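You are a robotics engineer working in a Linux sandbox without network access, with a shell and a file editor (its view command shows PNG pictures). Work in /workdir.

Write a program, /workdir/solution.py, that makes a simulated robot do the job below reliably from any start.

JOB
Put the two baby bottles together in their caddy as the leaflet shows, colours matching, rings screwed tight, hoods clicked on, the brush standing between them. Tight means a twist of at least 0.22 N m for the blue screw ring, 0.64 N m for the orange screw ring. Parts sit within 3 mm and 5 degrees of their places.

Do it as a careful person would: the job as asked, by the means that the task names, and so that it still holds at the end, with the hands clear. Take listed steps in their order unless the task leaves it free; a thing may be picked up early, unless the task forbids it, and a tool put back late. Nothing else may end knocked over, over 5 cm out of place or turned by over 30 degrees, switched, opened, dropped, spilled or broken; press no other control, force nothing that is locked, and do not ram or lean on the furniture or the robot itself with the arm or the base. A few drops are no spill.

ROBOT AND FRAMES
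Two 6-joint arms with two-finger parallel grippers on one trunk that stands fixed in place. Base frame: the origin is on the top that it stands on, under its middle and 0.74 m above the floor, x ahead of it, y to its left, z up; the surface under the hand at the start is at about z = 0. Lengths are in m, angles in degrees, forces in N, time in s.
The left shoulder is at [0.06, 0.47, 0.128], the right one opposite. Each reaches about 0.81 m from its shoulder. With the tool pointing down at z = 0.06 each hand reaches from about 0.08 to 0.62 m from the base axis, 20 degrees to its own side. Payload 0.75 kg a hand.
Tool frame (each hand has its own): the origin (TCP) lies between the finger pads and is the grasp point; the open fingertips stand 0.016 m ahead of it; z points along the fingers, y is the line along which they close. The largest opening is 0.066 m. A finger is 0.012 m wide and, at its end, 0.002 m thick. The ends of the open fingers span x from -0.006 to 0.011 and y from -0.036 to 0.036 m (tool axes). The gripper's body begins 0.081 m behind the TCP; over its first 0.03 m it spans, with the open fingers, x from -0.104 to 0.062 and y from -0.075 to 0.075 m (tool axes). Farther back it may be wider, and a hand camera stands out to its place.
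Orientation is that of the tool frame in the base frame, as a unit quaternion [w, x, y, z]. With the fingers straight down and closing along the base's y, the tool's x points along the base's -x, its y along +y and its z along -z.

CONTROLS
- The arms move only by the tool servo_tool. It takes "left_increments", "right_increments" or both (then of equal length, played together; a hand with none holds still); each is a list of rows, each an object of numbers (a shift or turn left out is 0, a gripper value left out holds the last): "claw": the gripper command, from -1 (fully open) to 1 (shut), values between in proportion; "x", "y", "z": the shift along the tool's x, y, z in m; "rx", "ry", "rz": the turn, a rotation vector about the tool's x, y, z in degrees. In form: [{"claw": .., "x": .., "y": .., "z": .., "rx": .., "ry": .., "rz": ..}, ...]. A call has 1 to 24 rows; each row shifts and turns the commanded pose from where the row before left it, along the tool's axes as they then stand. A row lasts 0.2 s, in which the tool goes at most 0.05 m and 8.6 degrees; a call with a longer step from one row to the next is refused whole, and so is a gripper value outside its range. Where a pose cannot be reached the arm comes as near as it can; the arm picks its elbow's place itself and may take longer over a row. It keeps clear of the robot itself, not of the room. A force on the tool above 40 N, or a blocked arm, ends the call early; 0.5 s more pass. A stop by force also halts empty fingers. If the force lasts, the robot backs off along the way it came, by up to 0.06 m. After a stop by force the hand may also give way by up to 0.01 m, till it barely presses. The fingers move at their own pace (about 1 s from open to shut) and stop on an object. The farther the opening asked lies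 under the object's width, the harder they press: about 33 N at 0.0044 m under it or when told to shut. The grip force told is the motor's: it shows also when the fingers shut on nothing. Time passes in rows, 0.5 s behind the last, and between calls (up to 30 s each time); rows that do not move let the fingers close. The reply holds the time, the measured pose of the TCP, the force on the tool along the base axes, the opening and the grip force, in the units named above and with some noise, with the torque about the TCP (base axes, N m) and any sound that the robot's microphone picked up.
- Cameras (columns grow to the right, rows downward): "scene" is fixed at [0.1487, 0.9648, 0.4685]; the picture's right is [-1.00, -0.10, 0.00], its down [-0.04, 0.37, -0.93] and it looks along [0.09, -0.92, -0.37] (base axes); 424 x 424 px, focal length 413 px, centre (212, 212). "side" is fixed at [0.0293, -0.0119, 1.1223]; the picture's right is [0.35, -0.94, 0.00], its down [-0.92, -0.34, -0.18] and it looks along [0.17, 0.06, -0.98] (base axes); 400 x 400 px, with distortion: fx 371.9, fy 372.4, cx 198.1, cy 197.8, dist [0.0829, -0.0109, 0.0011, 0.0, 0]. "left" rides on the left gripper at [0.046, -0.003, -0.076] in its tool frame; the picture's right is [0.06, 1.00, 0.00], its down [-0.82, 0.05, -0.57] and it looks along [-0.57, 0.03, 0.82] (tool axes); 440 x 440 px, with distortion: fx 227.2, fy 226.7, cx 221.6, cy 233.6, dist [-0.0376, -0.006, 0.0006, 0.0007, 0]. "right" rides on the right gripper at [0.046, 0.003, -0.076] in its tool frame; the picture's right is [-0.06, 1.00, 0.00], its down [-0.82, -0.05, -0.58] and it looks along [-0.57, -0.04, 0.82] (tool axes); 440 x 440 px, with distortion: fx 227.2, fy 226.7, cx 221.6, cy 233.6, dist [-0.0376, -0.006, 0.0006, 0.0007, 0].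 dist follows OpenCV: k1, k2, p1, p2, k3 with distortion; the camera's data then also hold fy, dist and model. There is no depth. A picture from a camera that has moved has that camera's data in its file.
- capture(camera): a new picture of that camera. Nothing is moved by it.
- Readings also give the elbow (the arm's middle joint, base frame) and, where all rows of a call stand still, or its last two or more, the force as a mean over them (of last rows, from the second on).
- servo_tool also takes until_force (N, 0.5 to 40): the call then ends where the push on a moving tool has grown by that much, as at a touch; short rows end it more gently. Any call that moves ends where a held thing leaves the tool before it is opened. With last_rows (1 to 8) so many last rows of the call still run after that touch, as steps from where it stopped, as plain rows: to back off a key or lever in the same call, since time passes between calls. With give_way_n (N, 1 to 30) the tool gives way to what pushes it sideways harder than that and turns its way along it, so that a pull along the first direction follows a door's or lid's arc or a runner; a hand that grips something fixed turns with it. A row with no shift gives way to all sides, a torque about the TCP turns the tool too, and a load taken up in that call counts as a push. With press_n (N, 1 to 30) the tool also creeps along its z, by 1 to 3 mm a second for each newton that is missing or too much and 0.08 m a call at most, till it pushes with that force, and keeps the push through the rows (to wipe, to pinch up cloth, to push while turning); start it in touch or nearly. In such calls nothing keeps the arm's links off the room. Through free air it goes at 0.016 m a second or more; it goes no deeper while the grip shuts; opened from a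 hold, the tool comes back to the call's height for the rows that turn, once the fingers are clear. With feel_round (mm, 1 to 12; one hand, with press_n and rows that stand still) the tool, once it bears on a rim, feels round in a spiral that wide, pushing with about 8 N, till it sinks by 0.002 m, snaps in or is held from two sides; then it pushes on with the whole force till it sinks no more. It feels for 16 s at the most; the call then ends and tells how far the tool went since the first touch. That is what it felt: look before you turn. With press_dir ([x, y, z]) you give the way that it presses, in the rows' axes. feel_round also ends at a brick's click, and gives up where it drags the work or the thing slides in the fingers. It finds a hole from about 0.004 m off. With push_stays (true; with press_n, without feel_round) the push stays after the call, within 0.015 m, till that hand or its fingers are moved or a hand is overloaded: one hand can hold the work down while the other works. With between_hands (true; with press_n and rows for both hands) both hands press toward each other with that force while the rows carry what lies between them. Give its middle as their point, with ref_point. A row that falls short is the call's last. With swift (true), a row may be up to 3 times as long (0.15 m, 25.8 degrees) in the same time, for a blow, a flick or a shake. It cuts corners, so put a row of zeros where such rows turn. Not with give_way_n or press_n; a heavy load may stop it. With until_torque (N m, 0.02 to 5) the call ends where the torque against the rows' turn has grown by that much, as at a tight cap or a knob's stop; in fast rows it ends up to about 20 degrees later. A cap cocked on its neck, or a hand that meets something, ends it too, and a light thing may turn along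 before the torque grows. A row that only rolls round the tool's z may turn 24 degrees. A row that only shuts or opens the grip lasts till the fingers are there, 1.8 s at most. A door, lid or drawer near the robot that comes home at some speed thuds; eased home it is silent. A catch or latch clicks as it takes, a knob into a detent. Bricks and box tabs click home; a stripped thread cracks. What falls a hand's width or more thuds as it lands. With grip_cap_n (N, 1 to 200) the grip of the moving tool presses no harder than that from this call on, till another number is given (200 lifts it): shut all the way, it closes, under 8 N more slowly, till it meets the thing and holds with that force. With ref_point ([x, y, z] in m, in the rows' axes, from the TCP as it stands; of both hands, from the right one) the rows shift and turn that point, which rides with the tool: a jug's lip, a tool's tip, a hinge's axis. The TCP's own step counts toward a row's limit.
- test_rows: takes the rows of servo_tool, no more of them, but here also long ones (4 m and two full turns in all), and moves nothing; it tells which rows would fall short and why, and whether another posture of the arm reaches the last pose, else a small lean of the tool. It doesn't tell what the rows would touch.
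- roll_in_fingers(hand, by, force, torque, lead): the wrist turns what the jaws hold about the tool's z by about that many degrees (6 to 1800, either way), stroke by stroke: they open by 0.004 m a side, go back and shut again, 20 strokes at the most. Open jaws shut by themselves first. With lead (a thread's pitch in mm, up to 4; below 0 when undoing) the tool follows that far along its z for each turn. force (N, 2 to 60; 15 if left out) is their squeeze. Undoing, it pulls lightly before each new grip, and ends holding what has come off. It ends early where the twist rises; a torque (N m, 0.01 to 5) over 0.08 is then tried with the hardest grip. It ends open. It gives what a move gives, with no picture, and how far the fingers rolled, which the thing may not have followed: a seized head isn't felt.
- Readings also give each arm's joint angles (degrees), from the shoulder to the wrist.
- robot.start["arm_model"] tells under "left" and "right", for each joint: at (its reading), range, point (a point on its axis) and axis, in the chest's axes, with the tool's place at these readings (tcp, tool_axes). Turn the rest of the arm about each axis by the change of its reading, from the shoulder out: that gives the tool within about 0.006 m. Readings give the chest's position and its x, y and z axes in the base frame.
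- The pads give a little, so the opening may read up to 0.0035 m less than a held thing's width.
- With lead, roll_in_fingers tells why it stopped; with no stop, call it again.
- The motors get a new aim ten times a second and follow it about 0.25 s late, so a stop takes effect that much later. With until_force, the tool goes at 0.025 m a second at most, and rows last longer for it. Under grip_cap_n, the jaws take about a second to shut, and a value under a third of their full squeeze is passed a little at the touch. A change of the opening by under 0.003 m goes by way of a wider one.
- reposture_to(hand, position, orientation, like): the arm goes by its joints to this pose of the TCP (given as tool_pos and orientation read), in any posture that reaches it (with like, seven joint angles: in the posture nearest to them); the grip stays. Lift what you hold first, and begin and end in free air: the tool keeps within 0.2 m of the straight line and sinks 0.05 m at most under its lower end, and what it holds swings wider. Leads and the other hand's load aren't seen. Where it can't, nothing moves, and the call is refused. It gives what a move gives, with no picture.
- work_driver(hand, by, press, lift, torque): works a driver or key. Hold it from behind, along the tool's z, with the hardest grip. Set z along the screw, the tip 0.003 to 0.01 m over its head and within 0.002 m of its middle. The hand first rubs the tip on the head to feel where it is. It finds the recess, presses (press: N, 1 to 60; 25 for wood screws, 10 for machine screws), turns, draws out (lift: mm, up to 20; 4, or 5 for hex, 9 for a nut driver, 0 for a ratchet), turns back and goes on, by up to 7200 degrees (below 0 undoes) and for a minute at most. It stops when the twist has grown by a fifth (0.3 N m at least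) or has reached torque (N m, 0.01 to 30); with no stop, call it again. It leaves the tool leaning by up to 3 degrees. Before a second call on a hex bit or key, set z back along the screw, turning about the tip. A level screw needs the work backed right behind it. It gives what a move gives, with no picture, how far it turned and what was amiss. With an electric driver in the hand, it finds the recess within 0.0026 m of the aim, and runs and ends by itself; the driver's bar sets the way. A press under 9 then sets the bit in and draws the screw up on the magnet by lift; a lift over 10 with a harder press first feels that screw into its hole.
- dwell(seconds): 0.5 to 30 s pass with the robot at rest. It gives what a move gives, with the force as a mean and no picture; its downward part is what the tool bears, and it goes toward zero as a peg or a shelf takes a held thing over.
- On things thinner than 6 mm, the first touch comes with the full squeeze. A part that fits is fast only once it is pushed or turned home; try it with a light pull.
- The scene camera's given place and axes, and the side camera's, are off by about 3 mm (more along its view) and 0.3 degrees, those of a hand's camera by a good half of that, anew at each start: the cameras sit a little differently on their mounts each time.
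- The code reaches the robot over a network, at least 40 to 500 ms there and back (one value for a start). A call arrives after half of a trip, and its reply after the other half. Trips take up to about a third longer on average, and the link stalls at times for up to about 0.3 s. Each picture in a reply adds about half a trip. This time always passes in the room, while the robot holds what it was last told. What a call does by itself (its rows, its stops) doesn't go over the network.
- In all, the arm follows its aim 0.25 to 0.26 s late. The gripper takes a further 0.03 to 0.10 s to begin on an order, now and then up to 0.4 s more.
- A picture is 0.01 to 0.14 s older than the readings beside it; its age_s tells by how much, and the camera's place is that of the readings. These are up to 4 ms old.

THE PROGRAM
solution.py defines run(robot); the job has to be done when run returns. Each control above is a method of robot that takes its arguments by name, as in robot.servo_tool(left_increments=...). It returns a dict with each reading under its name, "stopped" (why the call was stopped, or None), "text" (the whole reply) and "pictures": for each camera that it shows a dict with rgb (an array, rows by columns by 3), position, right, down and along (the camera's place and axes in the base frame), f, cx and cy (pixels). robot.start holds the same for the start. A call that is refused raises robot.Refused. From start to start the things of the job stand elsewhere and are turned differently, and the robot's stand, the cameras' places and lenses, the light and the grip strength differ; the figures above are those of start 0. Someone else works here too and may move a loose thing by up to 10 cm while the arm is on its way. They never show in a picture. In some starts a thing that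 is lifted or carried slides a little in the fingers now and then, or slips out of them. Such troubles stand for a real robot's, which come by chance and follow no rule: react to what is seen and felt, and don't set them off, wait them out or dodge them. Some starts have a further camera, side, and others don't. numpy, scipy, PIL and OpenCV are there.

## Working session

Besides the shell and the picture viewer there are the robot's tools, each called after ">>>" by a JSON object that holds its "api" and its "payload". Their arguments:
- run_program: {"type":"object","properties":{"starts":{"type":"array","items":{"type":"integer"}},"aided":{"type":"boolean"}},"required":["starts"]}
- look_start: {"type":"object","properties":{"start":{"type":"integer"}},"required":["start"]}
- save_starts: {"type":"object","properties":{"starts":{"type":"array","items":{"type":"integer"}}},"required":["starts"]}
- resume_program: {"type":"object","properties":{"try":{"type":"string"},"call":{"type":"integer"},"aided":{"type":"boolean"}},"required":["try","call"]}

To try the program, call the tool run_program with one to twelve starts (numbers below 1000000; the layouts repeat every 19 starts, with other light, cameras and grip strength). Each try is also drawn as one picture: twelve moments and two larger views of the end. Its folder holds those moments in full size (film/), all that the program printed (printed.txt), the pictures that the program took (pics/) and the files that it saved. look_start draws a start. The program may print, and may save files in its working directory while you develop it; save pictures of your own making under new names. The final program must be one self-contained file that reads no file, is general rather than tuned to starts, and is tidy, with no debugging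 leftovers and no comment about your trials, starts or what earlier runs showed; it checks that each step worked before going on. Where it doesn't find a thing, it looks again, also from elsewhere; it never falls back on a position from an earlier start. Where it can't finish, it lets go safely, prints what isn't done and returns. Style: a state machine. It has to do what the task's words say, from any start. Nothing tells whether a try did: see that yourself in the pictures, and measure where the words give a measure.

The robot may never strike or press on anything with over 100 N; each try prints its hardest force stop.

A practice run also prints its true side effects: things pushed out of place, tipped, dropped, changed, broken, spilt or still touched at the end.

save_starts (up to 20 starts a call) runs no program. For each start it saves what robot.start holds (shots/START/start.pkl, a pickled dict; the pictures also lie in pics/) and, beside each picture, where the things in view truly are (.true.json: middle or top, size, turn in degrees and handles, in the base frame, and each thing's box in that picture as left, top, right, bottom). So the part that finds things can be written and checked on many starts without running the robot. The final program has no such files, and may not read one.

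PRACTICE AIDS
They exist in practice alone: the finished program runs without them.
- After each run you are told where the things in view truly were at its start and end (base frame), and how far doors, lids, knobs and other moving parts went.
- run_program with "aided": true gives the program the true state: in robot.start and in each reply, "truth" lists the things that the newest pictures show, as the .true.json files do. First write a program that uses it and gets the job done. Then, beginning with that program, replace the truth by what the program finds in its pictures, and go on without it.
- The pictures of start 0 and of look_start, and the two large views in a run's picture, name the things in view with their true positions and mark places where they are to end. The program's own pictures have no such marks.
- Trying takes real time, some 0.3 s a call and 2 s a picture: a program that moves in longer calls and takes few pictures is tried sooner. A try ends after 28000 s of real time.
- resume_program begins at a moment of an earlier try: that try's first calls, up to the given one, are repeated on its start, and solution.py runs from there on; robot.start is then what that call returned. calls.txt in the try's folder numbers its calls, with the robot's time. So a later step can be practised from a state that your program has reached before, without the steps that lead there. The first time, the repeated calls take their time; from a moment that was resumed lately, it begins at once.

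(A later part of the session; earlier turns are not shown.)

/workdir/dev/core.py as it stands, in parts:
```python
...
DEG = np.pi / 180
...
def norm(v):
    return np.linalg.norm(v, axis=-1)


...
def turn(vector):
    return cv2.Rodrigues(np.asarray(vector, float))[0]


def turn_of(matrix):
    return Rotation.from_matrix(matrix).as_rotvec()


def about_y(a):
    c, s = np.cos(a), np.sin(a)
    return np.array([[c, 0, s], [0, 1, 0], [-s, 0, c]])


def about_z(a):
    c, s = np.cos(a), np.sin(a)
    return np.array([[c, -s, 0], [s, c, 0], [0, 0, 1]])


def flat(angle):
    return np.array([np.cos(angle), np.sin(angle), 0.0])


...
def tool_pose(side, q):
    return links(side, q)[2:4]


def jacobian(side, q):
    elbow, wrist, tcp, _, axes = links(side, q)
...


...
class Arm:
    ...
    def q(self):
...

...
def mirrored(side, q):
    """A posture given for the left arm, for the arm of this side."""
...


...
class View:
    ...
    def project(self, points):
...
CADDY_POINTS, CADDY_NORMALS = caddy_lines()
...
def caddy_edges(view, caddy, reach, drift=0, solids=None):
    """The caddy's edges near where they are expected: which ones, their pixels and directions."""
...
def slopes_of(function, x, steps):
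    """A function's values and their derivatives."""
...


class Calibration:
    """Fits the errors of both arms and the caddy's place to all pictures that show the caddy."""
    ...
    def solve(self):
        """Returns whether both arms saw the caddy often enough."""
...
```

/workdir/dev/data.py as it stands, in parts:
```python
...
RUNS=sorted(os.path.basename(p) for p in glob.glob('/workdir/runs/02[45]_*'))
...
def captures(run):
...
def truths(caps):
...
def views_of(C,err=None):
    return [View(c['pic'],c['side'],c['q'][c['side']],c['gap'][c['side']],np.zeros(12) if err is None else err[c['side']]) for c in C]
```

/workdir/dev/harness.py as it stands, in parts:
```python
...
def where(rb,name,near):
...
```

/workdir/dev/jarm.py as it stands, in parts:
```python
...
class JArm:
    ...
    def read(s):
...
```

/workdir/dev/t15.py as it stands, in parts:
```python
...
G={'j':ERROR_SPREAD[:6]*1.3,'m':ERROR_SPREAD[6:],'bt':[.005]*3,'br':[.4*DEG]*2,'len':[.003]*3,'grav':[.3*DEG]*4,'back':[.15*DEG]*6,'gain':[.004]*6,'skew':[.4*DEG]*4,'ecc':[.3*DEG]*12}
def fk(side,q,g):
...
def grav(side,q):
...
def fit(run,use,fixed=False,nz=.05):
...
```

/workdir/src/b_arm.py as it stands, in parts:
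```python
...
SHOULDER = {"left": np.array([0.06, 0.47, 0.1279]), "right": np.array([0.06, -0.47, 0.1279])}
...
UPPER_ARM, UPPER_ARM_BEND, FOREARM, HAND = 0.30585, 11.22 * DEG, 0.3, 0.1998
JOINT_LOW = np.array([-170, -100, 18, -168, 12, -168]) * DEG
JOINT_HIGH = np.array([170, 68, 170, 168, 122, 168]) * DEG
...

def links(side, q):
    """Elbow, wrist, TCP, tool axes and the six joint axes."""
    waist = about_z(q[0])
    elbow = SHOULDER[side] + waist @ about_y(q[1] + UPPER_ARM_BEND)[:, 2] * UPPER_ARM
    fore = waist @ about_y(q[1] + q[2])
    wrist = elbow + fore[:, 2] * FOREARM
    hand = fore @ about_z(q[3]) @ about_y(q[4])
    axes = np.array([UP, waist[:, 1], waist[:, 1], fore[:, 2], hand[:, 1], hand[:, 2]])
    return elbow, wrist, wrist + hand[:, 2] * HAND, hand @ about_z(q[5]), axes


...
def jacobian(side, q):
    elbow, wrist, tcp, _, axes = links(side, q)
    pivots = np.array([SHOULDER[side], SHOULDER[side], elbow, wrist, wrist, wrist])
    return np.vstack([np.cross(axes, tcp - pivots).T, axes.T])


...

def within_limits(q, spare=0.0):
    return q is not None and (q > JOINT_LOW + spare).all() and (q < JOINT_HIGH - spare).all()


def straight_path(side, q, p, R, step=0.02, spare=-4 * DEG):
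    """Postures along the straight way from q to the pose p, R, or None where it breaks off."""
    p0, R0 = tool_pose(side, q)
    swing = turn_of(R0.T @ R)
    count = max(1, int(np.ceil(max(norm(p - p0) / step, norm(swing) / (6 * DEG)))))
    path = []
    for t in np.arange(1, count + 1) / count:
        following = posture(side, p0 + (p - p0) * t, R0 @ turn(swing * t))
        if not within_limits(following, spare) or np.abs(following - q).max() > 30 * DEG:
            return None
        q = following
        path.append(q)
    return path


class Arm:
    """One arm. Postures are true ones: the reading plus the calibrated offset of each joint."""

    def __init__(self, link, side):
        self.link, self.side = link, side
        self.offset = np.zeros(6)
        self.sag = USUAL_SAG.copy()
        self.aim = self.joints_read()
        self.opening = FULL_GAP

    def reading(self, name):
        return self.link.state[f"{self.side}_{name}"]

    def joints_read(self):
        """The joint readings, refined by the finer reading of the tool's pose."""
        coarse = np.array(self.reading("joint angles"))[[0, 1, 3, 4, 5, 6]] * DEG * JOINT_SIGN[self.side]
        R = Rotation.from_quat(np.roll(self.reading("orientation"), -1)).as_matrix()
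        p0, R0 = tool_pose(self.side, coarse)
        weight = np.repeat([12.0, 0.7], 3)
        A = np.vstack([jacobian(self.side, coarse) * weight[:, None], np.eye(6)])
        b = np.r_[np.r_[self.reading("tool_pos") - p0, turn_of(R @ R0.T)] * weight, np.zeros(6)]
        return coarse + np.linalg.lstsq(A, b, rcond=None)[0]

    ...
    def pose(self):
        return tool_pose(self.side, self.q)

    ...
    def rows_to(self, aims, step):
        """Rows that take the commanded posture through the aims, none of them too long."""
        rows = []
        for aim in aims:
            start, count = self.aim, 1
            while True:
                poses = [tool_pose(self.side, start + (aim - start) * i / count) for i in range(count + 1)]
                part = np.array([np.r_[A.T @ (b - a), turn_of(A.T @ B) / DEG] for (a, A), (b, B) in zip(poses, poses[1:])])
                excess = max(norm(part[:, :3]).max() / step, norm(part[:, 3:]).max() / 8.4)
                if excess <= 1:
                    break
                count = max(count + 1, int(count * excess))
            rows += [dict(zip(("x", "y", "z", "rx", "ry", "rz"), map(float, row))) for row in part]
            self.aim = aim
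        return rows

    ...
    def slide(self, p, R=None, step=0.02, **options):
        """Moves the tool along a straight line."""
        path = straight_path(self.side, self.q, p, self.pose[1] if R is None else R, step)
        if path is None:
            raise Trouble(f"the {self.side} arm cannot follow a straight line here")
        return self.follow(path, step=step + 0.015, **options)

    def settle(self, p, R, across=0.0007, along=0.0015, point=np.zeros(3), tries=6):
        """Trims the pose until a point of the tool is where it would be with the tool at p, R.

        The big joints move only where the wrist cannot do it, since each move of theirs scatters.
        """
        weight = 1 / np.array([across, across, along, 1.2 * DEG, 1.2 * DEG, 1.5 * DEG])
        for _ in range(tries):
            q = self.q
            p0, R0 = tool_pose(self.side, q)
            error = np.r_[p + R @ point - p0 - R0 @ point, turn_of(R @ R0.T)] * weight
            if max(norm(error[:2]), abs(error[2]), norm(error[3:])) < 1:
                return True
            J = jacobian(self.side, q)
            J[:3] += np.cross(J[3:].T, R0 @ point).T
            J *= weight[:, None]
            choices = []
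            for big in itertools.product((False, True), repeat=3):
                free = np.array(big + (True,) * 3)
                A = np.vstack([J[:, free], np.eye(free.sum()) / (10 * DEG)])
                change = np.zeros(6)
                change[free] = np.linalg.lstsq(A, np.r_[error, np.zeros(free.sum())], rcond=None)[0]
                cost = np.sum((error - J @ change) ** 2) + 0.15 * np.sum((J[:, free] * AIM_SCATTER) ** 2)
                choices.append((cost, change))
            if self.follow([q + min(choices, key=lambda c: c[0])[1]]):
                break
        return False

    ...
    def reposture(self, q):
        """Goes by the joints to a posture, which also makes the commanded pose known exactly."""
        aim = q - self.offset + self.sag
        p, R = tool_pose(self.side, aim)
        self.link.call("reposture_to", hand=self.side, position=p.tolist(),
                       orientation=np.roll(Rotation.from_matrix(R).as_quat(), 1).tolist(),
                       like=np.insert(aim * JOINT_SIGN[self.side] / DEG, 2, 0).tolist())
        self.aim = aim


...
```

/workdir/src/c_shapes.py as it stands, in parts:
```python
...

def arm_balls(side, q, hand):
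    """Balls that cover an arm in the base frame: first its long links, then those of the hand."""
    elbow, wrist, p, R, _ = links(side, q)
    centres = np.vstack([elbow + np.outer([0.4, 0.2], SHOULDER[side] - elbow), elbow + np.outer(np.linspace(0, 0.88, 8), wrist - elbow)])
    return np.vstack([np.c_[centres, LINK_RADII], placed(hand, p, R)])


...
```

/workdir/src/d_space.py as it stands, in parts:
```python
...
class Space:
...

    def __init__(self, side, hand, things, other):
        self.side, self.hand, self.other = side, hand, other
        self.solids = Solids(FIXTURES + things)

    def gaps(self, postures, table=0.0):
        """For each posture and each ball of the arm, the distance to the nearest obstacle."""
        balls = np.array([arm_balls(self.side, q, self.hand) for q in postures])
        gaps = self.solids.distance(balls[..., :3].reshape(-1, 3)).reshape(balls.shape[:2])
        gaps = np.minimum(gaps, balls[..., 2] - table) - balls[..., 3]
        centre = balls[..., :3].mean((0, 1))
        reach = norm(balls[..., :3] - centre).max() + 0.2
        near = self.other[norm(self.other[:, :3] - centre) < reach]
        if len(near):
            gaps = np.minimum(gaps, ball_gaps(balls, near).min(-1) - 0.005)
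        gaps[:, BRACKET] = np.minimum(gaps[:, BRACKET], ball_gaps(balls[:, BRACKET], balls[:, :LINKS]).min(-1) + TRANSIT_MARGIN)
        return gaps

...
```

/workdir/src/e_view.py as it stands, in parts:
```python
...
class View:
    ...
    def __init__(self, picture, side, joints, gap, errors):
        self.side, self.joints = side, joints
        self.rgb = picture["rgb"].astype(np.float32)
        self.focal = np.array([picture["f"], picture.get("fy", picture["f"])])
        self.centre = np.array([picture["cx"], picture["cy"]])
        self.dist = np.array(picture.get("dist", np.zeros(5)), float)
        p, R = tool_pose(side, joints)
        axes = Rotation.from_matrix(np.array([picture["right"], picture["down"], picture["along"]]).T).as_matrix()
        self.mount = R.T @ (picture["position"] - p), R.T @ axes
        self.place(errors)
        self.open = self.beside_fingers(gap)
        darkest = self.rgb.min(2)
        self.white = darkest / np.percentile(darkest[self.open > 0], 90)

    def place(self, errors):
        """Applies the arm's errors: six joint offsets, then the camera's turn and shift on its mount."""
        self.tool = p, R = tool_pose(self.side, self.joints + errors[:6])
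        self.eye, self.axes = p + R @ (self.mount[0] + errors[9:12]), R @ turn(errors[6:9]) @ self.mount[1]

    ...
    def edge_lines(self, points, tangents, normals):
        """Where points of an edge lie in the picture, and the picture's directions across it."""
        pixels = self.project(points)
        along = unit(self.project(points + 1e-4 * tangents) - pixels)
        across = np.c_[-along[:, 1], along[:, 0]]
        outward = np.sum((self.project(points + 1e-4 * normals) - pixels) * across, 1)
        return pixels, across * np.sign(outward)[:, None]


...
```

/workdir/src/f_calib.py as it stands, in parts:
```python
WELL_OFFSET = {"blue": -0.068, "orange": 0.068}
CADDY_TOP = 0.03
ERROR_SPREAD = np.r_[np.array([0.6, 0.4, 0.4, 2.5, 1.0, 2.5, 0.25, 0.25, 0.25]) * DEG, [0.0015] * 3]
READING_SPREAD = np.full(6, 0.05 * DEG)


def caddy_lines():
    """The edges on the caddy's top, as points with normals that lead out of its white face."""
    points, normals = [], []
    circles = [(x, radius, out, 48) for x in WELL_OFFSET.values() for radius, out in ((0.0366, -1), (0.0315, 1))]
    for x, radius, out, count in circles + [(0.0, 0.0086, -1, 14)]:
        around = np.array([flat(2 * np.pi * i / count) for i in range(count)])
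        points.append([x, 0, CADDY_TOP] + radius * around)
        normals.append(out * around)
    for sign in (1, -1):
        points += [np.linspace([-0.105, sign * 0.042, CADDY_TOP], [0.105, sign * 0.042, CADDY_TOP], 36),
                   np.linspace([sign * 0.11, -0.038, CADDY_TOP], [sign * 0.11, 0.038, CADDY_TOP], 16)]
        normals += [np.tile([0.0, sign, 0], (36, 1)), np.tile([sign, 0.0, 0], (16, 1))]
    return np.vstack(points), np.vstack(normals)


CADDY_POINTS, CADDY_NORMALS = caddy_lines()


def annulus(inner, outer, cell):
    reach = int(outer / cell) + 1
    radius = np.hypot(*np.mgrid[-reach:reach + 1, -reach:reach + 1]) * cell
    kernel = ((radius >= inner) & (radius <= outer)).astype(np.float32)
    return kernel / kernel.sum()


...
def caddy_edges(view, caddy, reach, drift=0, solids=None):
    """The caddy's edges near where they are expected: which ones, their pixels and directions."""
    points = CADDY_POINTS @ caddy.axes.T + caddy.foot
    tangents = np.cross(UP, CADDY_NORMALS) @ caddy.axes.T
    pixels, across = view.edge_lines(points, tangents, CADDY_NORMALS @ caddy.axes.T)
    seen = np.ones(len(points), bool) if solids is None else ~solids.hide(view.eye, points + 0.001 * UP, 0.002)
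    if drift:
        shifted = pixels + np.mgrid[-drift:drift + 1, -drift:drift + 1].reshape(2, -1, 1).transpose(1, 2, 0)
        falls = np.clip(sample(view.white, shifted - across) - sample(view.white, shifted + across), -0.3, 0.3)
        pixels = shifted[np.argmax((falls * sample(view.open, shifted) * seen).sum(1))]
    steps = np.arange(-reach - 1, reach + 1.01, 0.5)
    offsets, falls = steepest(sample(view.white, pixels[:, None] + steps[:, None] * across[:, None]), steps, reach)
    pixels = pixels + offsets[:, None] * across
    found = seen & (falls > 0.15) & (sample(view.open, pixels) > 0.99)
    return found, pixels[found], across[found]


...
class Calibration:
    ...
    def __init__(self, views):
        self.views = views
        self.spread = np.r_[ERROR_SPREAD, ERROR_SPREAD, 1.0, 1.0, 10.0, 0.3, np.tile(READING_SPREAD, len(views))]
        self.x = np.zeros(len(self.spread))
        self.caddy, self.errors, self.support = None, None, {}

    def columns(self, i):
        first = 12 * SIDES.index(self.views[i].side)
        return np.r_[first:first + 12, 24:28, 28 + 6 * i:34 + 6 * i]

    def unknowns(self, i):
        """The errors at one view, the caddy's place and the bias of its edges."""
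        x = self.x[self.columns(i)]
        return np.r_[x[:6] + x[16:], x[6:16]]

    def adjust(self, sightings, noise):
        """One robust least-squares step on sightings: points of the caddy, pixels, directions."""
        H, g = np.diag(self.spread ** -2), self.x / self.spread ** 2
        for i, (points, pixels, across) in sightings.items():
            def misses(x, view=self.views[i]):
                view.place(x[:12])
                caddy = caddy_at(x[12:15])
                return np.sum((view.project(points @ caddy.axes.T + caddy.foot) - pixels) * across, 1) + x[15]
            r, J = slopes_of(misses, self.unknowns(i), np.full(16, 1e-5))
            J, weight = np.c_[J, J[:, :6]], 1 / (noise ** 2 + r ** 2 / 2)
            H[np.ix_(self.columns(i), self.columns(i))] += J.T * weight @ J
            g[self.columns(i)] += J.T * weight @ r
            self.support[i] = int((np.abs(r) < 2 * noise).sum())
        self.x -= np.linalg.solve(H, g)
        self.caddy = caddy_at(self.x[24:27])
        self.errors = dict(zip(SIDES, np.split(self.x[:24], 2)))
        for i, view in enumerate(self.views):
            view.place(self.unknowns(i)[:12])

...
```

```bash
cd /workdir/dev; export OMP_NUM_THREADS=1 OPENBLAS_NUM_THREADS=1; python3 - <<'E'
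from t15 import *
for use in(['j','m','bt','br'],['j','m','bt','br','len'],['j','m','bt','br','len','grav'],['j','m','bt','br','len','back'],['j','m','bt','br','len','skew'],['j','m','bt','br','len','gain']):
    R=[fit(r,use) for r in D]; print(use[2:],np.array([r[0] for r in R]).round(),'evid %.0f'%sum(r[1] for r in R),'caddy',np.array([norm(r[2][:2]) for r in R])*1000)
for run in D:
    r=fit(run,['j','m','bt','br','len'],fixed=True); x=r[3][:-3].reshape(2,-1)
    print(run,'%.0f'%r[0],*['| bt %s br %s len %s'%(a[12:15]*1000,a[15:17]/DEG,a[17:20]*1000) for a in x])
    if run.endswith(('41','56')): print((r[4]**2).sum(1).round())
E
```

```text
['bt', 'br'] [131. 105. 154. 151. 157. 436.  65. 122. 145. 116. 123. 224.] evid 4145 caddy [2.72 2.71 3.21 1.89 5.9  2.8  4.58 2.2  4.01 1.31 7.99 2.16]
['bt', 'br', 'len'] [ 93.  81.  97. 111. 125. 358.  55.  89. 111.  84. 108. 148.] evid 3885 caddy [3.09 2.86 3.48 2.67 6.17 2.6  4.41 2.11 3.3  1.63 7.92 2.58]
['bt', 'br', 'len', 'grav'] [ 89.  75.  91. 100. 121. 350.  51.  84.  99.  77.  95. 130.] evid 3942 caddy [3.15 2.82 3.44 2.75 6.23 2.6  4.4  2.04 3.22 1.71 7.98 2.77]
['bt', 'br', 'len', 'back'] [ 90.  76.  90. 103. 117. 342.  51.  86. 103.  80.  94. 127.] evid 4159 caddy [3.17 2.93 3.62 2.57 6.22 2.34 4.33 2.06 3.41 1.58 7.82 2.59]
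['bt', 'br', 'len', 'skew'] [ 85.  75.  86. 103. 121. 331.  50.  85. 103.  75.  96. 139.] evid 4033 caddy [3.27 2.89 3.48 2.62 6.04 2.08 4.41 2.09 3.18 1.6  7.86 2.57]
['bt', 'br', 'len', 'gain'] [ 89.  77.  92. 100. 114. 343.  53.  84. 104.  81.  90. 126.] evid 4071 caddy [2.93 2.88 3.38 2.56 6.32 3.1  4.35 2.07 3.21 1.76 7.76 2.55]
024_start6 94 | bt [ 3.37 -0.72 -0.86] br [-0.12  0.19] len [-1.59 -1.36 -1.96] | bt [ 2.59 -0.53 -0.28] br [0.25 0.38] len [-2.03 -1.13 -2.36]
024_start7 82 | bt [ 0.04 -4.8  -1.32] br [0.23 0.3 ] len [-1.19 -0.63 -2.72] | bt [5.33 1.52 0.15] br [-0.05  0.13] len [-1.56 -1.21 -2.89]
025_start38 98 | bt [ 1.53 -3.23 -0.11] br [-0.01  0.1 ] len [-1.75 -1.52 -1.93] | bt [ 4.75 -0.27 -0.68] br [0.35 0.45] len [-2.88 -2.58 -4.25]
025_start39 114 | bt [ 4.6  -1.32 -1.32] br [-0.14 -0.23] len [-2.16 -2.69 -0.48] | bt [-1.97 -0.56 -0.94] br [ 0.3  -0.02] len [-1.61 -0.87 -1.72]
025_start40 128 | bt [ 6.74 -2.19  1.07] br [0.16 0.05] len [-2.33 -3.18 -3.05] | bt [ 4.88  2.95 -2.01] br [0.04 0.77] len [-0.69 -0.77 -2.66]
025_start41 359 | bt [-1.66 -2.32  1.58] br [-0.29  0.39] len [-2.16  1.85 -3.53] | bt [ 6.08  0.7  -0.11] br [ 0.31 -0.86] len [-2.03 -1.25 -0.65]
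[221.   8.  24.   7.  10.   6.   8.  14.   3.   2.  12.   4.   3.   2.   2.   2.]
025_start46 57 | bt [-2.56 -3.34 -0.29] br [0.12 0.41] len [-0.85 -0.73 -1.4 ] | bt [-3.91 -2.3  -0.7 ] br [0.11 0.07] len [-0.55 -0.9  -2.64]
025_start48 90 | bt [ 0.61 -1.18 -1.74] br [-0.17  0.15] len [-2.27 -2.09 -0.62] | bt [ 2.35  2.51 -0.12] br [-0.06 -0.22] len [-1.06 -0.98 -2.49]
025_start50 113 | bt [ 4.78 -2.5  -0.15] br [0.12 0.08] len [ 0.1  -0.13 -0.41] | bt [-0.34  0.74 -0.97] br [0.04 0.09] len [-2.58 -3.15 -3.04]
025_start52 86 | bt [ 2.99 -3.31 -1.44] br [-0.05  0.11] len [-1.7  -2.79 -2.22] | bt [-3.91  2.42 -0.7 ] br [-0.1   0.52] len [-1.25 -0.69 -1.07]
025_start54 113 | bt [-5.18  2.66 -1.59] br [-0.19  0.2 ] len [-1.04 -0.61  0.69] | bt [-10.15  -0.06  -2.04] br [0.07 0.06] len [-1.02  0.21  1.38]
025_start56 151 | bt [-5.84 -3.8  -0.3 ] br [0.16 0.43] len [-1.82 -1.8  -2.62] | bt [9.64 0.29 0.28] br [0.2  0.91] len [-3.15 -2.32 -3.84]
[ 5.  3.  2.  4.  4.  1.  9.  2.  3.  7.  8.  8. 22.  8. 16. 16.]
```

```bash
cd /workdir/dev; export OMP_NUM_THREADS=1 OPENBLAS_NUM_THREADS=1; cat > t14.py <<'E'
from data import *
K=np.concatenate([[k]*n for k,n in zip((0,1,0,1,2,3,4,3,4),(48,48,48,48,14,36,16,36,16))])
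names='ro ri hole halfw halfl welloff decalz bias_ring bias_box f cx cy k1'.split()
out={}
for run in RUNS:
    C,s=captures(run); V=views_of(C); cal=Calibration(V); cal.solve(); T=[t for t in truths(C) if 'caddy' in t['name']][0]; L=[]
    for i,v in enumerate(V):
        found,px,ac=caddy_edges(v,cal.caddy,1.5)
        if cal.support.get(i,0)<120: continue
        P=CADDY_POINTS[found]; N=CADDY_NORMALS[found]; k=K[found]; e0,A0=v.eye.copy(),v.axes.copy(); cad=cal.caddy
        e0=cad.axes.T@(e0-cad.foot); A0=cad.axes.T@A0; f0,c0,d0=v.focal.copy(),v.centre.copy(),v.dist.copy()
        def f(x):
            v.eye=e0+x[:3]; v.axes=turn(x[3:6])@A0; g=x[6:]
            v.focal=f0*(1+g[9]); v.centre=c0+g[10:12]; v.dist=d0+[g[12],0,0,0,0]
            Q=P+N*(g[k]*np.array([-1,1,-1,1,1])[k])[:,None]+(k<2)[:,None]*np.c_[np.sign(P[:,0])*g[5],0*k,0*k+g[6]]
            return np.sum((v.project(Q)-px)*ac,1)+np.where(k<3,g[7],g[8])
        x=np.zeros(19)
        for _ in range(5):
            r,J=slopes_of(f,x,np.full(19,1e-5)); w=1/(.25**2+r**2/2); H=J.T*w@J; g=J.T*w@r
            if _<4: x[:6]-=np.linalg.solve(H[:6,:6],g[:6])
        e,U=np.linalg.eigh(H/np.outer(np.sqrt(np.diag(H)+1e-9),np.sqrt(np.diag(H)+1e-9))); S=(np.sqrt(np.maximum(e,1e-12))[:,None]*U.T)*np.sqrt(np.diag(H)+1e-9)
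        prev=C[i-1]['q'][v.side] if i%8 else mirrored(v.side,np.radians([0,-25,95,0,100,0]))
        L.append(dict(side=v.side,q=v.joints,mount=v.mount,eye=e0+x[:3],axes=turn(x[3:6])@A0,S=S,r0=np.linalg.solve(S.T,g),k=i%8,dirn=np.sign(v.joints-prev)))
    out[run]=(T,L)
pickle.dump(out,open('/tmp/poses2.pkl','wb'))
E
python3 t14.py; cat > t16.py <<'E'
from t15 import *
D=pickle.load(open('/tmp/poses2.pkl','rb'))
G['lens']=[.005,1.5,1.5,.005]; G['mr']=G['m'][:3]
names='ro ri hole halfw halfl welloff decalz bias_ring bias_box f cx cy k1'.split()
CS=np.array([.001]*6+[.0005,.2,.2,.005,.5,.5,.005])
def lin(run,use,nz=.05,fixed=False,x0=None):
    T,L=D[run]; sp=np.concatenate([G[u] for u in use]); n=len(sp); cut=np.cumsum([len(G[u]) for u in use])[:-1]
    spread=np.r_[sp,sp,[.0003,.0003,.3*DEG] if fixed else [.1,.1,.1],CS]; W=[]
    for l in L:
        J=jacobian(l['side'],l['q']); p,R=tool_pose(l['side'],l['q']); J[:3]+=np.cross(J[3:].T,R@l['mount'][0]).T; Z=about_z(T['yaw']*DEG).T; J=l['S'][:,:6]@np.vstack([Z@J[:3],Z@J[3:]])
        W.append(np.linalg.cholesky(np.linalg.inv(2*np.eye(19)+J@J.T*(nz*DEG)**2)).T); l['g']=grav(l['side'],l['q'])
    def f(x):
        x=x*spread; r=[]; Z=about_z(T['yaw']*DEG+x[2*n+2]); c=np.r_[T['centre'][:2]+x[2*n:2*n+2],0]
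        for l,w in zip(L,W):
            g=dict(zip(use,np.split(x[:n] if l['side']=='left' else x[n:2*n],cut))); q=l['q']+g['j']+g.get('back',0)*l['dirn']+g.get('gain',0)*l['q']
            if 'grav' in g: q[1:5]+=g['grav']*l['g']
            p,R=fk(l['side'],q,g); e=p+R@(l['mount'][0]+g['m'][3:]); A=R@turn(g['m'][:3])@l['mount'][1]; ex=x[-13:].copy(); ex[9:]+=g.get('lens',0)
            r.append(w@(l['r0']+l['S']@np.r_[Z.T@(e-c)-l['eye'],turn_of(Z.T@A@l['axes'].T),ex]))
        return np.r_[np.concatenate(r),(x/spread)[:-13]]
    x=np.zeros(len(spread))
    for _ in range(2): r,J=slopes_of(f,x,np.full(len(x),1e-4)); A,B=J[:,:-13],J[:,-13:]; d=np.linalg.lstsq(A,r,rcond=None)[0]; x[:-13]-=d
    r=r-A@d; Pm=np.linalg.lstsq(A,B,rcond=None)[0]; B=B-A@Pm
    return r,B,np.linalg.slogdet(A.T@A)[1],x[:-13],Pm,spread[:-13]
def allfit(use,common=range(13),**k):
    R=[lin(r,use,**k) for r in D]; m=np.isin(np.arange(13),common); B=np.vstack([r[1] for r in R]+[np.eye(13)])*m; y=np.concatenate([r[0] for r in R]+[np.zeros(13)])
    c=-np.linalg.lstsq(B,y,rcond=None)[0]; chi=np.array([((r[0]+r[1]@c)**2).sum() for r in R]); X=np.array([(r[3]-r[4]@c)*r[5] for r in R])
    print(use[2:],k,chi.round(),'evid %.0f'%(chi.sum()+sum(r[2] for r in R)),' '.join('%s %.2f'%(a,b) for a,b in zip(names,c*CS*np.array([1e3]*7+[1,1,100,1,1,100])) if abs(b)>1e-6)); return X
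if __name__=='__main__':
  for use in(['bt'],['bt','br'],['bt','br','len'],['bt','br','lens'],['bt','br','grav'],['bt','br','skew']): allfit(['j','m']+use)
E
python3 t16.py
```

```text
['bt'] {} [267. 242. 279. 344. 351. 433. 276. 284. 316. 263. 277. 459.] evid 5849 ro -0.28 ri 0.36 hole -0.50 halfw -0.11 halfl -0.20 welloff -0.00 decalz 0.44 bias_ring -0.20 bias_box 0.26 f 0.02 cx -0.62 cy -0.30 k1 -0.05
['bt', 'br'] {} [230. 208. 247. 326. 272. 314. 262. 271. 306. 225. 272. 325.] evid 5470 ro -0.28 ri 0.36 hole -0.50 halfw -0.10 halfl -0.17 welloff 0.01 decalz 0.44 bias_ring -0.20 bias_box 0.25 f 0.02 cx -0.64 cy -0.43 k1 -0.05
['bt', 'br', 'len'] {} [227. 204. 240. 322. 269. 302. 251. 267. 292. 222. 257. 303.] evid 5578 ro -0.30 ri 0.34 hole -0.50 halfw -0.11 halfl -0.23 welloff -0.03 decalz 0.44 bias_ring -0.20 bias_box 0.25 f 0.03 cx -0.65 cy -0.39 k1 -0.07
['bt', 'br', 'lens'] {} [224. 205. 240. 324. 269. 309. 256. 263. 292. 221. 255. 322.] evid 5672 ro -0.28 ri 0.36 hole -0.50 halfw -0.09 halfl -0.17 welloff 0.01 decalz 0.44 bias_ring -0.20 bias_box 0.25 f 0.02 cx -0.48 cy -0.30 k1 -0.06
['bt', 'br', 'grav'] {} [226. 204. 246. 320. 271. 309. 260. 268. 305. 222. 263. 317.] evid 5597 ro -0.27 ri 0.37 hole -0.49 halfw -0.08 halfl -0.13 welloff 0.03 decalz 0.44 bias_ring -0.20 bias_box 0.25 f -0.05 cx -0.64 cy -0.47 k1 -0.07
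['bt', 'br', 'skew'] {} [227. 207. 244. 323. 271. 311. 260. 269. 304. 223. 260. 321.] evid 5697 ro -0.28 ri 0.36 hole -0.50 halfw -0.09 halfl -0.16 welloff 0.01 decalz 0.44 bias_ring -0.20 bias_box 0.25 f 0.04 cx -0.64 cy -0.40 k1 -0.05
```

```bash
cd /workdir/dev; export OMP_NUM_THREADS=1 OPENBLAS_NUM_THREADS=1; python3 - <<'E'
from t16 import *
cm=[0,1,2,3,4,6,7,8,10,11]
X=allfit(['j','m','bt','br'],cm,fixed=True)[:,:-3].reshape(-1,2,17)*np.r_[[1/DEG]*9,[1000]*6,[1/DEG]*2]
print('mean L',X[:,0].mean(0)); print('mean R',X[:,1].mean(0)); print('sd',X.reshape(-1,17).std(0)); print('corr',np.array([np.corrcoef(X[:,0,i],X[:,1,i])[0,1] for i in range(17)]))
for nz in(.015,.025,.035): allfit(['j','m','bt','br'],cm,fixed=True,nz=nz)
allfit(['j','m','bt','br','grav'],cm,fixed=True,nz=.025)
allfit(['j','m','bt','br','back'],cm,fixed=True,nz=.025)
G['back']=[.05*DEG]*6
X=allfit(['j','m','bt','br','back'],cm,fixed=True,nz=.025)[:,:-3].reshape(-1,23); print(X[:,17:].mean(0)/DEG,X[:,17:].std(0)/DEG)
G['grav']=[.15*DEG]*4
X=allfit(['j','m','bt','br','grav'],cm,fixed=True,nz=.025)[:,:-3].reshape(-1,21); print(X[:,17:].mean(0)/DEG,X[:,17:].std(0)/DEG)
E
```

```text
['bt', 'br'] {'fixed': True} [234. 208. 247. 329. 279. 314. 265. 273. 310. 228. 276. 333.] evid 5287 ro -0.29 ri 0.35 hole -0.50 halfw -0.12 halfl -0.21 decalz 0.44 bias_ring -0.20 bias_box 0.26 cx -0.66 cy -0.51
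mean L [-0.03  0.01 -0.19  0.33  0.1  -0.48  0.02  0.05 -0.01 -0.17  0.25 -0.18 -0.79 -0.24  0.8   0.1   0.11]
mean R [-0.24 -0.13 -0.11  0.89  0.07  0.48  0.03  0.02  0.01 -0.17 -0.33 -0.68 -0.17 -1.08  0.5   0.01  0.18]
sd [0.64 0.33 0.23 2.13 1.33 2.08 0.09 0.11 0.03 1.47 1.01 1.59 4.62 1.93 0.86 0.14 0.36]
corr [-0.03 -0.25 -0.21  0.03  0.02  0.14  0.62  0.13 -0.41 -0.31 -0.25  0.09  0.02  0.32 -0.13 -0.   -0.13]
['bt', 'br'] {'fixed': True, 'nz': 0.015} [274. 241. 270. 384. 293. 354. 293. 289. 347. 248. 439. 596.] evid 6535 ro -0.29 ri 0.35 hole -0.50 halfw -0.12 halfl -0.20 decalz 0.44 bias_ring -0.20 bias_box 0.26 cx -0.69 cy -0.48
['bt', 'br'] {'fixed': True, 'nz': 0.025} [251. 222. 258. 353. 286. 330. 278. 279. 327. 238. 342. 434.] evid 5891 ro -0.29 ri 0.35 hole -0.50 halfw -0.12 halfl -0.20 decalz 0.44 bias_ring -0.20 bias_box 0.26 cx -0.67 cy -0.49
['bt', 'br'] {'fixed': True, 'nz': 0.035} [242. 214. 252. 339. 282. 320. 271. 276. 318. 232. 303. 373.] evid 5572 ro -0.29 ri 0.35 hole -0.50 halfw -0.12 halfl -0.21 decalz 0.44 bias_ring -0.20 bias_box 0.26 cx -0.66 cy -0.49
['bt', 'br', 'grav'] {'fixed': True, 'nz': 0.025} [248. 215. 255. 341. 284. 321. 274. 276. 322. 233. 303. 396.] evid 5989 ro -0.29 ri 0.35 hole -0.50 halfw -0.12 halfl -0.20 decalz 0.44 bias_ring -0.20 bias_box 0.26 cx -0.69 cy -0.43
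['bt', 'br', 'back'] {'fixed': True, 'nz': 0.025} [245. 213. 252. 341. 284. 324. 268. 274. 313. 227. 286. 335.] evid 6179 ro -0.29 ri 0.35 hole -0.50 halfw -0.12 halfl -0.20 decalz 0.44 bias_ring -0.20 bias_box 0.26 cx -0.69 cy -0.52
['bt', 'br', 'back'] {'fixed': True, 'nz': 0.025} [247. 214. 252. 343. 284. 326. 270. 276. 316. 229. 294. 351.] evid 5938 ro -0.29 ri 0.35 hole -0.50 halfw -0.12 halfl -0.20 decalz 0.44 bias_ring -0.20 bias_box 0.26 cx -0.69 cy -0.51
[ 0.   -0.   -0.    0.    0.01 -0.01] [0.01 0.02 0.04 0.01 0.02 0.02]
['bt', 'br', 'grav'] {'fixed': True, 'nz': 0.025} [249. 216. 255. 344. 285. 324. 274. 277. 323. 234. 313. 400.] evid 5918 ro -0.29 ri 0.35 hole -0.50 halfw -0.12 halfl -0.20 decalz 0.44 bias_ring -0.20 bias_box 0.26 cx -0.69 cy -0.45
[-0.01 -0.04 -0.01 -0.04] [0.06 0.08 0.07 0.05]
```

```bash
cd /workdir/dev; export OMP_NUM_THREADS=1 OPENBLAS_NUM_THREADS=1; python3 - <<'E'
import t16,t15
from t16 import *
def fk(side,q,g):
    l=g.get('len',np.zeros(3)); k=g.get('skew',np.zeros(4)); X=lambda a:turn([a,0,0]); z=np.zeros(3)
    B=turn(np.r_[g.get('br',np.zeros(2)),0]); w=B@about_z(q[0])@X(k[0]+g.get('sk0',z)[0])
    up=w@about_y(q[1])@about_z(g.get('sw',z)[0])
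    el=SHOULDER[side]+g.get('bt',0)+np.r_[g.get('bxy',z[:2]),0]+w@g.get('lat',z)+up@about_y(UPPER_ARM_BEND)[:,2]*(UPPER_ARM+l[0]); fo=up@X(k[1])@about_y(q[2]); wr=el+fo[:,2]*(FOREARM+l[1])
    h=fo@about_z(q[3])@X(k[2])@about_y(q[4])@X(k[3]); return wr+h[:,2]*(HAND+l[2]),h@about_z(q[5])
t16.fk=fk
G.update(sw=[1*DEG],lat=[.002,.004,.001],sk0=[.4*DEG],bxy=[.004,.004],bt=[.004,.003,.001]); G['m']=[.12*DEG]*3+[.0015]*3
cm=[0,1,2,3,4,6,7,8,10,11]
for use in([],['sw'],['sw','bt'],['sw','lat'],['lat','sk0'],['bt','br'],['bt','br','sw']):
    X=allfit(['j','m']+use,cm,fixed=True,nz=.06)
    if use==['sw']: print((X[:,:-3].reshape(-1,13)[:,12]/DEG))
E
```

```text
[] {'fixed': True, 'nz': 0.06} [351. 325. 318. 416. 488. 479. 460. 323. 405. 286. 872. 495.] evid 6636 ro -0.29 ri 0.35 hole -0.50 halfw -0.14 halfl -0.22 decalz 0.44 bias_ring -0.20 bias_box 0.26 cx -0.58 cy -0.46
['sw'] {'fixed': True, 'nz': 0.06} [347. 313. 316. 407. 484. 471. 457. 321. 405. 281. 870. 491.] evid 6696 ro -0.29 ri 0.35 hole -0.50 halfw -0.14 halfl -0.22 decalz 0.44 bias_ring -0.20 bias_box 0.26 cx -0.58 cy -0.47
[ 0.11 -0.15 -0.34  0.1  -0.01 -0.1   0.13 -0.24 -0.    0.19  0.14 -0.25 -0.14 -0.06  0.09  0.12  0.02 -0.04 -0.09  0.19  0.09 -0.09 -0.17  0.04]
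['sw', 'bt'] {'fixed': True, 'nz': 0.06} [267. 234. 275. 340. 358. 418. 277. 283. 320. 258. 279. 441.] evid 5458 ro -0.28 ri 0.36 hole -0.50 halfw -0.13 halfl -0.22 decalz 0.44 bias_ring -0.20 bias_box 0.27 cx -0.62 cy -0.38
['sw', 'lat'] {'fixed': True, 'nz': 0.06} [333. 258. 299. 369. 454. 427. 414. 296. 373. 275. 695. 485.] evid 6408 ro -0.30 ri 0.35 hole -0.50 halfw -0.14 halfl -0.23 decalz 0.44 bias_ring -0.20 bias_box 0.26 cx -0.64 cy -0.41
['lat', 'sk0'] {'fixed': True, 'nz': 0.06} [333. 260. 298. 371. 457. 434. 416. 297. 373. 280. 690. 485.] evid 6358 ro -0.30 ri 0.35 hole -0.50 halfw -0.14 halfl -0.23 decalz 0.44 bias_ring -0.20 bias_box 0.26 cx -0.64 cy -0.40
['bt', 'br'] {'fixed': True, 'nz': 0.06} [234. 209. 248. 330. 286. 315. 266. 274. 313. 228. 273. 326.] evid 5049 ro -0.29 ri 0.35 hole -0.50 halfw -0.13 halfl -0.21 decalz 0.44 bias_ring -0.20 bias_box 0.26 cx -0.64 cy -0.45
['bt', 'br', 'sw'] {'fixed': True, 'nz': 0.06} [233. 208. 248. 329. 286. 314. 266. 272. 312. 228. 273. 326.] evid 5149 ro -0.29 ri 0.35 hole -0.50 halfw -0.13 halfl -0.21 decalz 0.44 bias_ring -0.20 bias_box 0.26 cx -0.64 cy -0.44
```

```bash
cd /workdir; python3 - <<'E'
s=open('src/b_arm.py').read()
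a=s.index('def links(side, q):'); b=s.index('class Arm:')
s=s[:a]+'''def within_limits(q, spare=0.0):
    return q is not None and (q > JOINT_LOW + spare).all() and (q < JOINT_HIGH - spare).all()


class Chain:
    """The kinematics of one arm, whose base may be shifted and tilted a little."""

    def __init__(self, side, base_error=np.zeros(5)):
        self.shoulder, self.base = SHOULDER[side] + base_error[:3], turn([*base_error[3:], 0])

    def links(self, q):
        """Elbow, wrist, TCP, tool axes and the six joint axes."""
        waist = self.base @ about_z(q[0])
        elbow = self.shoulder + waist @ about_y(q[1] + UPPER_ARM_BEND)[:, 2] * UPPER_ARM
        fore = waist @ about_y(q[1] + q[2])
        wrist = elbow + fore[:, 2] * FOREARM
        hand = fore @ about_z(q[3]) @ about_y(q[4])
        axes = np.array([waist[:, 2], waist[:, 1], waist[:, 1], fore[:, 2], hand[:, 1], hand[:, 2]])
        return elbow, wrist, wrist + hand[:, 2] * HAND, hand @ about_z(q[5]), axes

    def pose(self, q):
        return self.links(q)[2:4]

    def jacobian(self, q):
        elbow, wrist, tcp, _, axes = self.links(q)
        pivots = np.array([self.shoulder, self.shoulder, elbow, wrist, wrist, wrist])
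        return np.vstack([np.cross(axes, tcp - pivots).T, axes.T])

    def posture(self, p, R):
        """The joint angles that put the tool at p, R with the wrist bent forward, or None."""
        w = (p - R[:, 2] * HAND - self.shoulder) @ self.base
        reach = np.hypot(w[0], w[1])
        c = (reach ** 2 + w[2] ** 2 - UPPER_ARM ** 2 - FOREARM ** 2) / (2 * UPPER_ARM * FOREARM)
        if abs(c) > 1:
            return None
        bend, waist = np.arccos(c), np.arctan2(w[1], w[0])
        lean = np.arctan2(reach, w[2]) - np.arctan2(FOREARM * np.sin(bend), UPPER_ARM + FOREARM * np.cos(bend))
        M = (self.base @ about_z(waist) @ about_y(lean + bend)).T @ R
        return np.array([waist, lean - UPPER_ARM_BEND, bend + UPPER_ARM_BEND, np.arctan2(M[1, 2], M[0, 2]),
                         np.arccos(np.clip(M[2, 2], -1, 1)), np.arctan2(M[2, 1], -M[2, 0])])

    def straight(self, q, p, R, step=0.02, spare=-4 * DEG):
        """Postures along the straight way from q to the pose p, R, or None where it breaks off."""
        p0, R0 = self.pose(q)
        swing = turn_of(R0.T @ R)
        count = max(1, int(np.ceil(max(norm(p - p0) / step, norm(swing) / (6 * DEG)))))
        path = []
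        for t in np.arange(1, count + 1) / count:
            following = self.posture(p0 + (p - p0) * t, R0 @ turn(swing * t))
            if not within_limits(following, spare) or np.abs(following - q).max() > 30 * DEG:
                return None
            q = following
            path.append(q)
        return path


'''+s[b:]
s=s.replace('''        self.offset = np.zeros(6)
        self.sag''','''        self.nominal = Chain(side)
        self.calibrate(np.zeros(17))
        self.sag''')
s=s.replace('''    def reading(self, name):''','''    def calibrate(self, errors):
        """Takes the errors of the six joints, of the camera's mount (six) and of the base (five)."""
        self.errors, self.offset, self.chain = errors, errors[:6], Chain(self.side, errors[12:])

    def reading(self, name):''')
s=s.replace("p0, R0 = tool_pose(self.side, coarse)","p0, R0 = self.nominal.pose(coarse)").replace("jacobian(self.side, coarse)","self.nominal.jacobian(coarse)")
s=s.replace("return tool_pose(self.side, self.q)","return self.chain.pose(self.q)").replace("tool_pose(self.side, start + (aim - start) * i / count)","self.nominal.pose(start + (aim - start) * i / count)")
s=s.replace("straight_path(self.side, self.q,","self.chain.straight(self.q,").replace("tool_pose(self.side, q)","self.chain.pose(q)").replace("jacobian(self.side, q)","self.chain.jacobian(q)").replace("tool_pose(self.side, aim)","self.nominal.pose(aim)")
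open('src/b_arm.py','w').write(s)
s=open('src/c_shapes.py').read()
s=s.replace("def arm_balls(side, q, hand):","def arm_balls(chain, q, hand):").replace("= links(side, q)","= chain.links(q)").replace("SHOULDER[side] - elbow","chain.shoulder - elbow")
open('src/c_shapes.py','w').write(s)
s=open('src/d_space.py').read()
s=s.replace("def __init__(self, side, hand, things, other):\n        self.side, self.hand, self.other = side, hand, other","def __init__(self, chain, hand, things, other):\n        self.chain, self.hand, self.other = chain, hand, other").replace("arm_balls(self.side,","arm_balls(self.chain,")
open('src/d_space.py','w').write(s)
s=open('src/e_view.py').read()
s=s.replace('''np.array([picture["cx"], picture["cy"]])''','''np.array([picture["cx"], picture["cy"]]) - 0.5''').replace("p, R = tool_pose(side, joints)","p, R = Chain(side).pose(joints)")
s=s.replace('''        """Applies the arm's errors: six joint offsets, then the camera's turn and shift on its mount."""
        self.tool = p, R = tool_pose(self.side, self.joints + errors[:6])''','''        """Corrects the camera's place by the errors of its arm."""
        self.tool = p, R = Chain(self.side, errors[12:]).pose(self.joints + errors[:6])''')
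open('src/e_view.py','w').write(s)
s=open('src/f_calib.py').read()
s=s.replace('''ERROR_SPREAD = np.r_[np.array([0.6, 0.4, 0.4, 2.5, 1.0, 2.5, 0.25, 0.25, 0.25]) * DEG, [0.0015] * 3]
READING_SPREAD = np.full(6, 0.05 * DEG)''','''ERROR_SPREAD = np.r_[np.array([0.7, 0.4, 0.3, 2.5, 1.5, 2.5, 0.15, 0.15, 0.15]) * DEG, [0.0015] * 3,
                     0.0045, 0.003, 0.001, 0.3 * DEG, 0.3 * DEG]
READING_SPREAD = np.full(6, 0.06 * DEG)''')
a=s.index('def caddy_lines'); b=s.index('def annulus')
s=s[:a]+'''def caddy_lines():
    """The edges on the caddy's top: points, normals out of its white face, and their bias in pixels."""
    points, normals = [], []
    circles = [(x, radius, out, 48) for x in WELL_OFFSET.values() for radius, out in ((0.0363, -1), (0.03185, 1))]
    for x, radius, out, count in circles + [(0.0, 0.0081, -1, 14)]:
        around = np.array([flat(2 * np.pi * i / count) for i in range(count)])
        points.append([x, 0, CADDY_TOP + (0.0004 if x else 0)] + radius * around)
        normals.append(out * around)
    round_ones = sum(map(len, points))
    for sign in (1, -1):
        points += [np.linspace([-0.105, sign * 0.0419, CADDY_TOP], [0.105, sign * 0.0419, CADDY_TOP], 36),
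                   np.linspace([sign * 0.1098, -0.038, CADDY_TOP], [sign * 0.1098, 0.038, CADDY_TOP], 16)]
        normals += [np.tile([0.0, sign, 0], (36, 1)), np.tile([sign, 0.0, 0], (16, 1))]
    points = np.vstack(points)
    return points, np.vstack(normals), np.where(np.arange(len(points)) < round_ones, -0.2, 0.26)


CADDY_POINTS, CADDY_NORMALS, CADDY_BIAS = caddy_lines()


'''+s[b:]
s=s.replace("pixels = pixels + offsets[:, None] * across","pixels = pixels + (offsets - CADDY_BIAS)[:, None] * across")
s=s.replace("1.0, 1.0, 10.0, 0.3, np.tile","1.0, 1.0, 10.0, np.tile").replace("first = 12 *","first = 17 *").replace("np.r_[first:first + 12, 24:28, 28 + 6 * i:34 + 6 * i]","np.r_[first:first + 17, 34:37, 37 + 6 * i:43 + 6 * i]")
s=s.replace('''"""The errors at one view, the caddy's place and the bias of its edges."""''','''"""The arm's errors at one view, followed by the caddy's place."""''').replace("np.r_[x[:6] + x[16:], x[6:16]]","np.r_[x[:6] + x[20:], x[6:20]]")
s=s.replace("view.place(x[:12])","view.place(x[:17])").replace("x[12:15]","x[17:]").replace(" * across, 1) + x[15]"," * across, 1)").replace("np.full(16, 1e-5)","np.full(20, 1e-5)").replace("self.x[24:27]","self.x[34:37]").replace("self.x[:24]","self.x[:34]").replace("self.unknowns(i)[:12]","self.unknowns(i)[:17]").replace("np.zeros(12)","np.zeros(17)")
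s=s.replace('''            self.support[i] = int((np.abs(r) < 2 * noise).sum())
''','''            self.support[i] = int((np.abs(r) < 2 * noise).sum())
''')
open('src/f_calib.py','w').write(s)
E
sh dev/build.sh; cd dev; sed -i 's/np.zeros(12)/np.zeros(17)/' data.py; export OMP_NUM_THREADS=1 OPENBLAS_NUM_THREADS=1; cat > t13.py <<'E'
from data import *
out={}
for run in RUNS:
    C,s=captures(run); V=views_of(C); t=time.time(); cal=Calibration(V); ok=cal.solve(); T=[t for t in truths(C) if 'caddy' in t['name']][0]
    print(run,ok,'%.1fs'%(time.time()-t),'caddy err',(cal.caddy.foot[:2]-T['centre'][:2])*1000,'%.1f'%(cal.x[36]/DEG-T['yaw']),'nuis',np.sqrt((cal.x[37:].reshape(-1,6)**2).mean(0))/DEG,[cal.support.get(i,0) for i in range(16)])
    out[run]=(cal.errors,[cal.unknowns(i)[:17] for i in range(16)],cal.x[34:37])
pickle.dump(out,open('/workdir/v/cal.pkl','wb'))
E
python3 t13.py
```

```text
024_start6 True 3.2s caddy err [-2.44  0.58] -0.0 nuis [0.01 0.02 0.02 0.03 0.02 0.02] [260, 268, 234, 273, 252, 288, 282, 288, 223, 244, 176, 246, 288, 277, 285, 277]
024_start7 True 2.6s caddy err [-1.56  1.43] -0.3 nuis [0.02 0.02 0.01 0.02 0.02 0.01] [257, 243, 208, 169, 199, 275, 279, 269, 277, 271, 223, 232, 229, 280, 276, 282]
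025_start38 True 2.9s caddy err [-1.15  2.05] -0.1 nuis [0.01 0.02 0.01 0.02 0.02 0.01] [223, 265, 233, 307, 210, 283, 244, 224, 247, 271, 211, 284, 200, 212, 238, 225]
025_start39 True 2.9s caddy err [0.72 1.79] 0.8 nuis [0.01 0.02 0.02 0.03 0.02 0.03] [221, 216, 190, 271, 172, 247, 269, 235, 261, 288, 243, 308, 240, 271, 259, 270]
025_start40 True 2.9s caddy err [-4.45 -2.11] -0.2 nuis [0.02 0.02 0.02 0.02 0.02 0.02] [231, 241, 201, 206, 192, 266, 256, 262, 288, 272, 258, 309, 237, 270, 280, 287]
025_start41 True 2.7s caddy err [0.97 1.75] 0.1 nuis [0.02 0.02 0.02 0.02 0.02 0.02] [231, 274, 251, 304, 233, 282, 276, 279, 179, 226, 213, 303, 182, 262, 232, 243]
025_start46 True 2.8s caddy err [4.85 2.93] -0.0 nuis [0.01 0.02 0.02 0.02 0.03 0.01] [277, 285, 275, 306, 268, 302, 295, 302, 299, 297, 272, 303, 286, 296, 281, 301]
025_start48 True 2.5s caddy err [-0.54 -2.02] -0.4 nuis [0.01 0.01 0.02 0.02 0.01 0.02] [247, 244, 210, 295, 224, 279, 293, 274, 276, 275, 250, 260, 279, 285, 297, 295]
025_start50 True 2.2s caddy err [-0.74  3.58] 0.6 nuis [0.01 0.03 0.02 0.02 0.03 0.02] [268, 298, 276, 307, 284, 296, 274, 265, 225, 239, 188, 280, 168, 216, 252, 209]
025_start52 True 1.9s caddy err [1.86 0.65] 0.6 nuis [0.01 0.02 0.01 0.02 0.03 0.02] [264, 261, 249, 310, 233, 295, 296, 285, 288, 293, 254, 268, 280, 291, 299, 307]
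025_start54 True 2.0s caddy err [ 8.99 -1.74] 0.0 nuis [0.02 0.03 0.04 0.03 0.04 0.03] [273, 276, 222, 297, 247, 271, 235, 244, 280, 300, 269, 293, 257, 267, 240, 278]
025_start56 True 2.3s caddy err [-1.36  1.07] -0.7 nuis [0.02 0.03 0.05 0.03 0.06 0.02] [257, 234, 225, 298, 226, 290, 277, 294, 160, 285, 174, 190, 260, 277, 285, 307]
```

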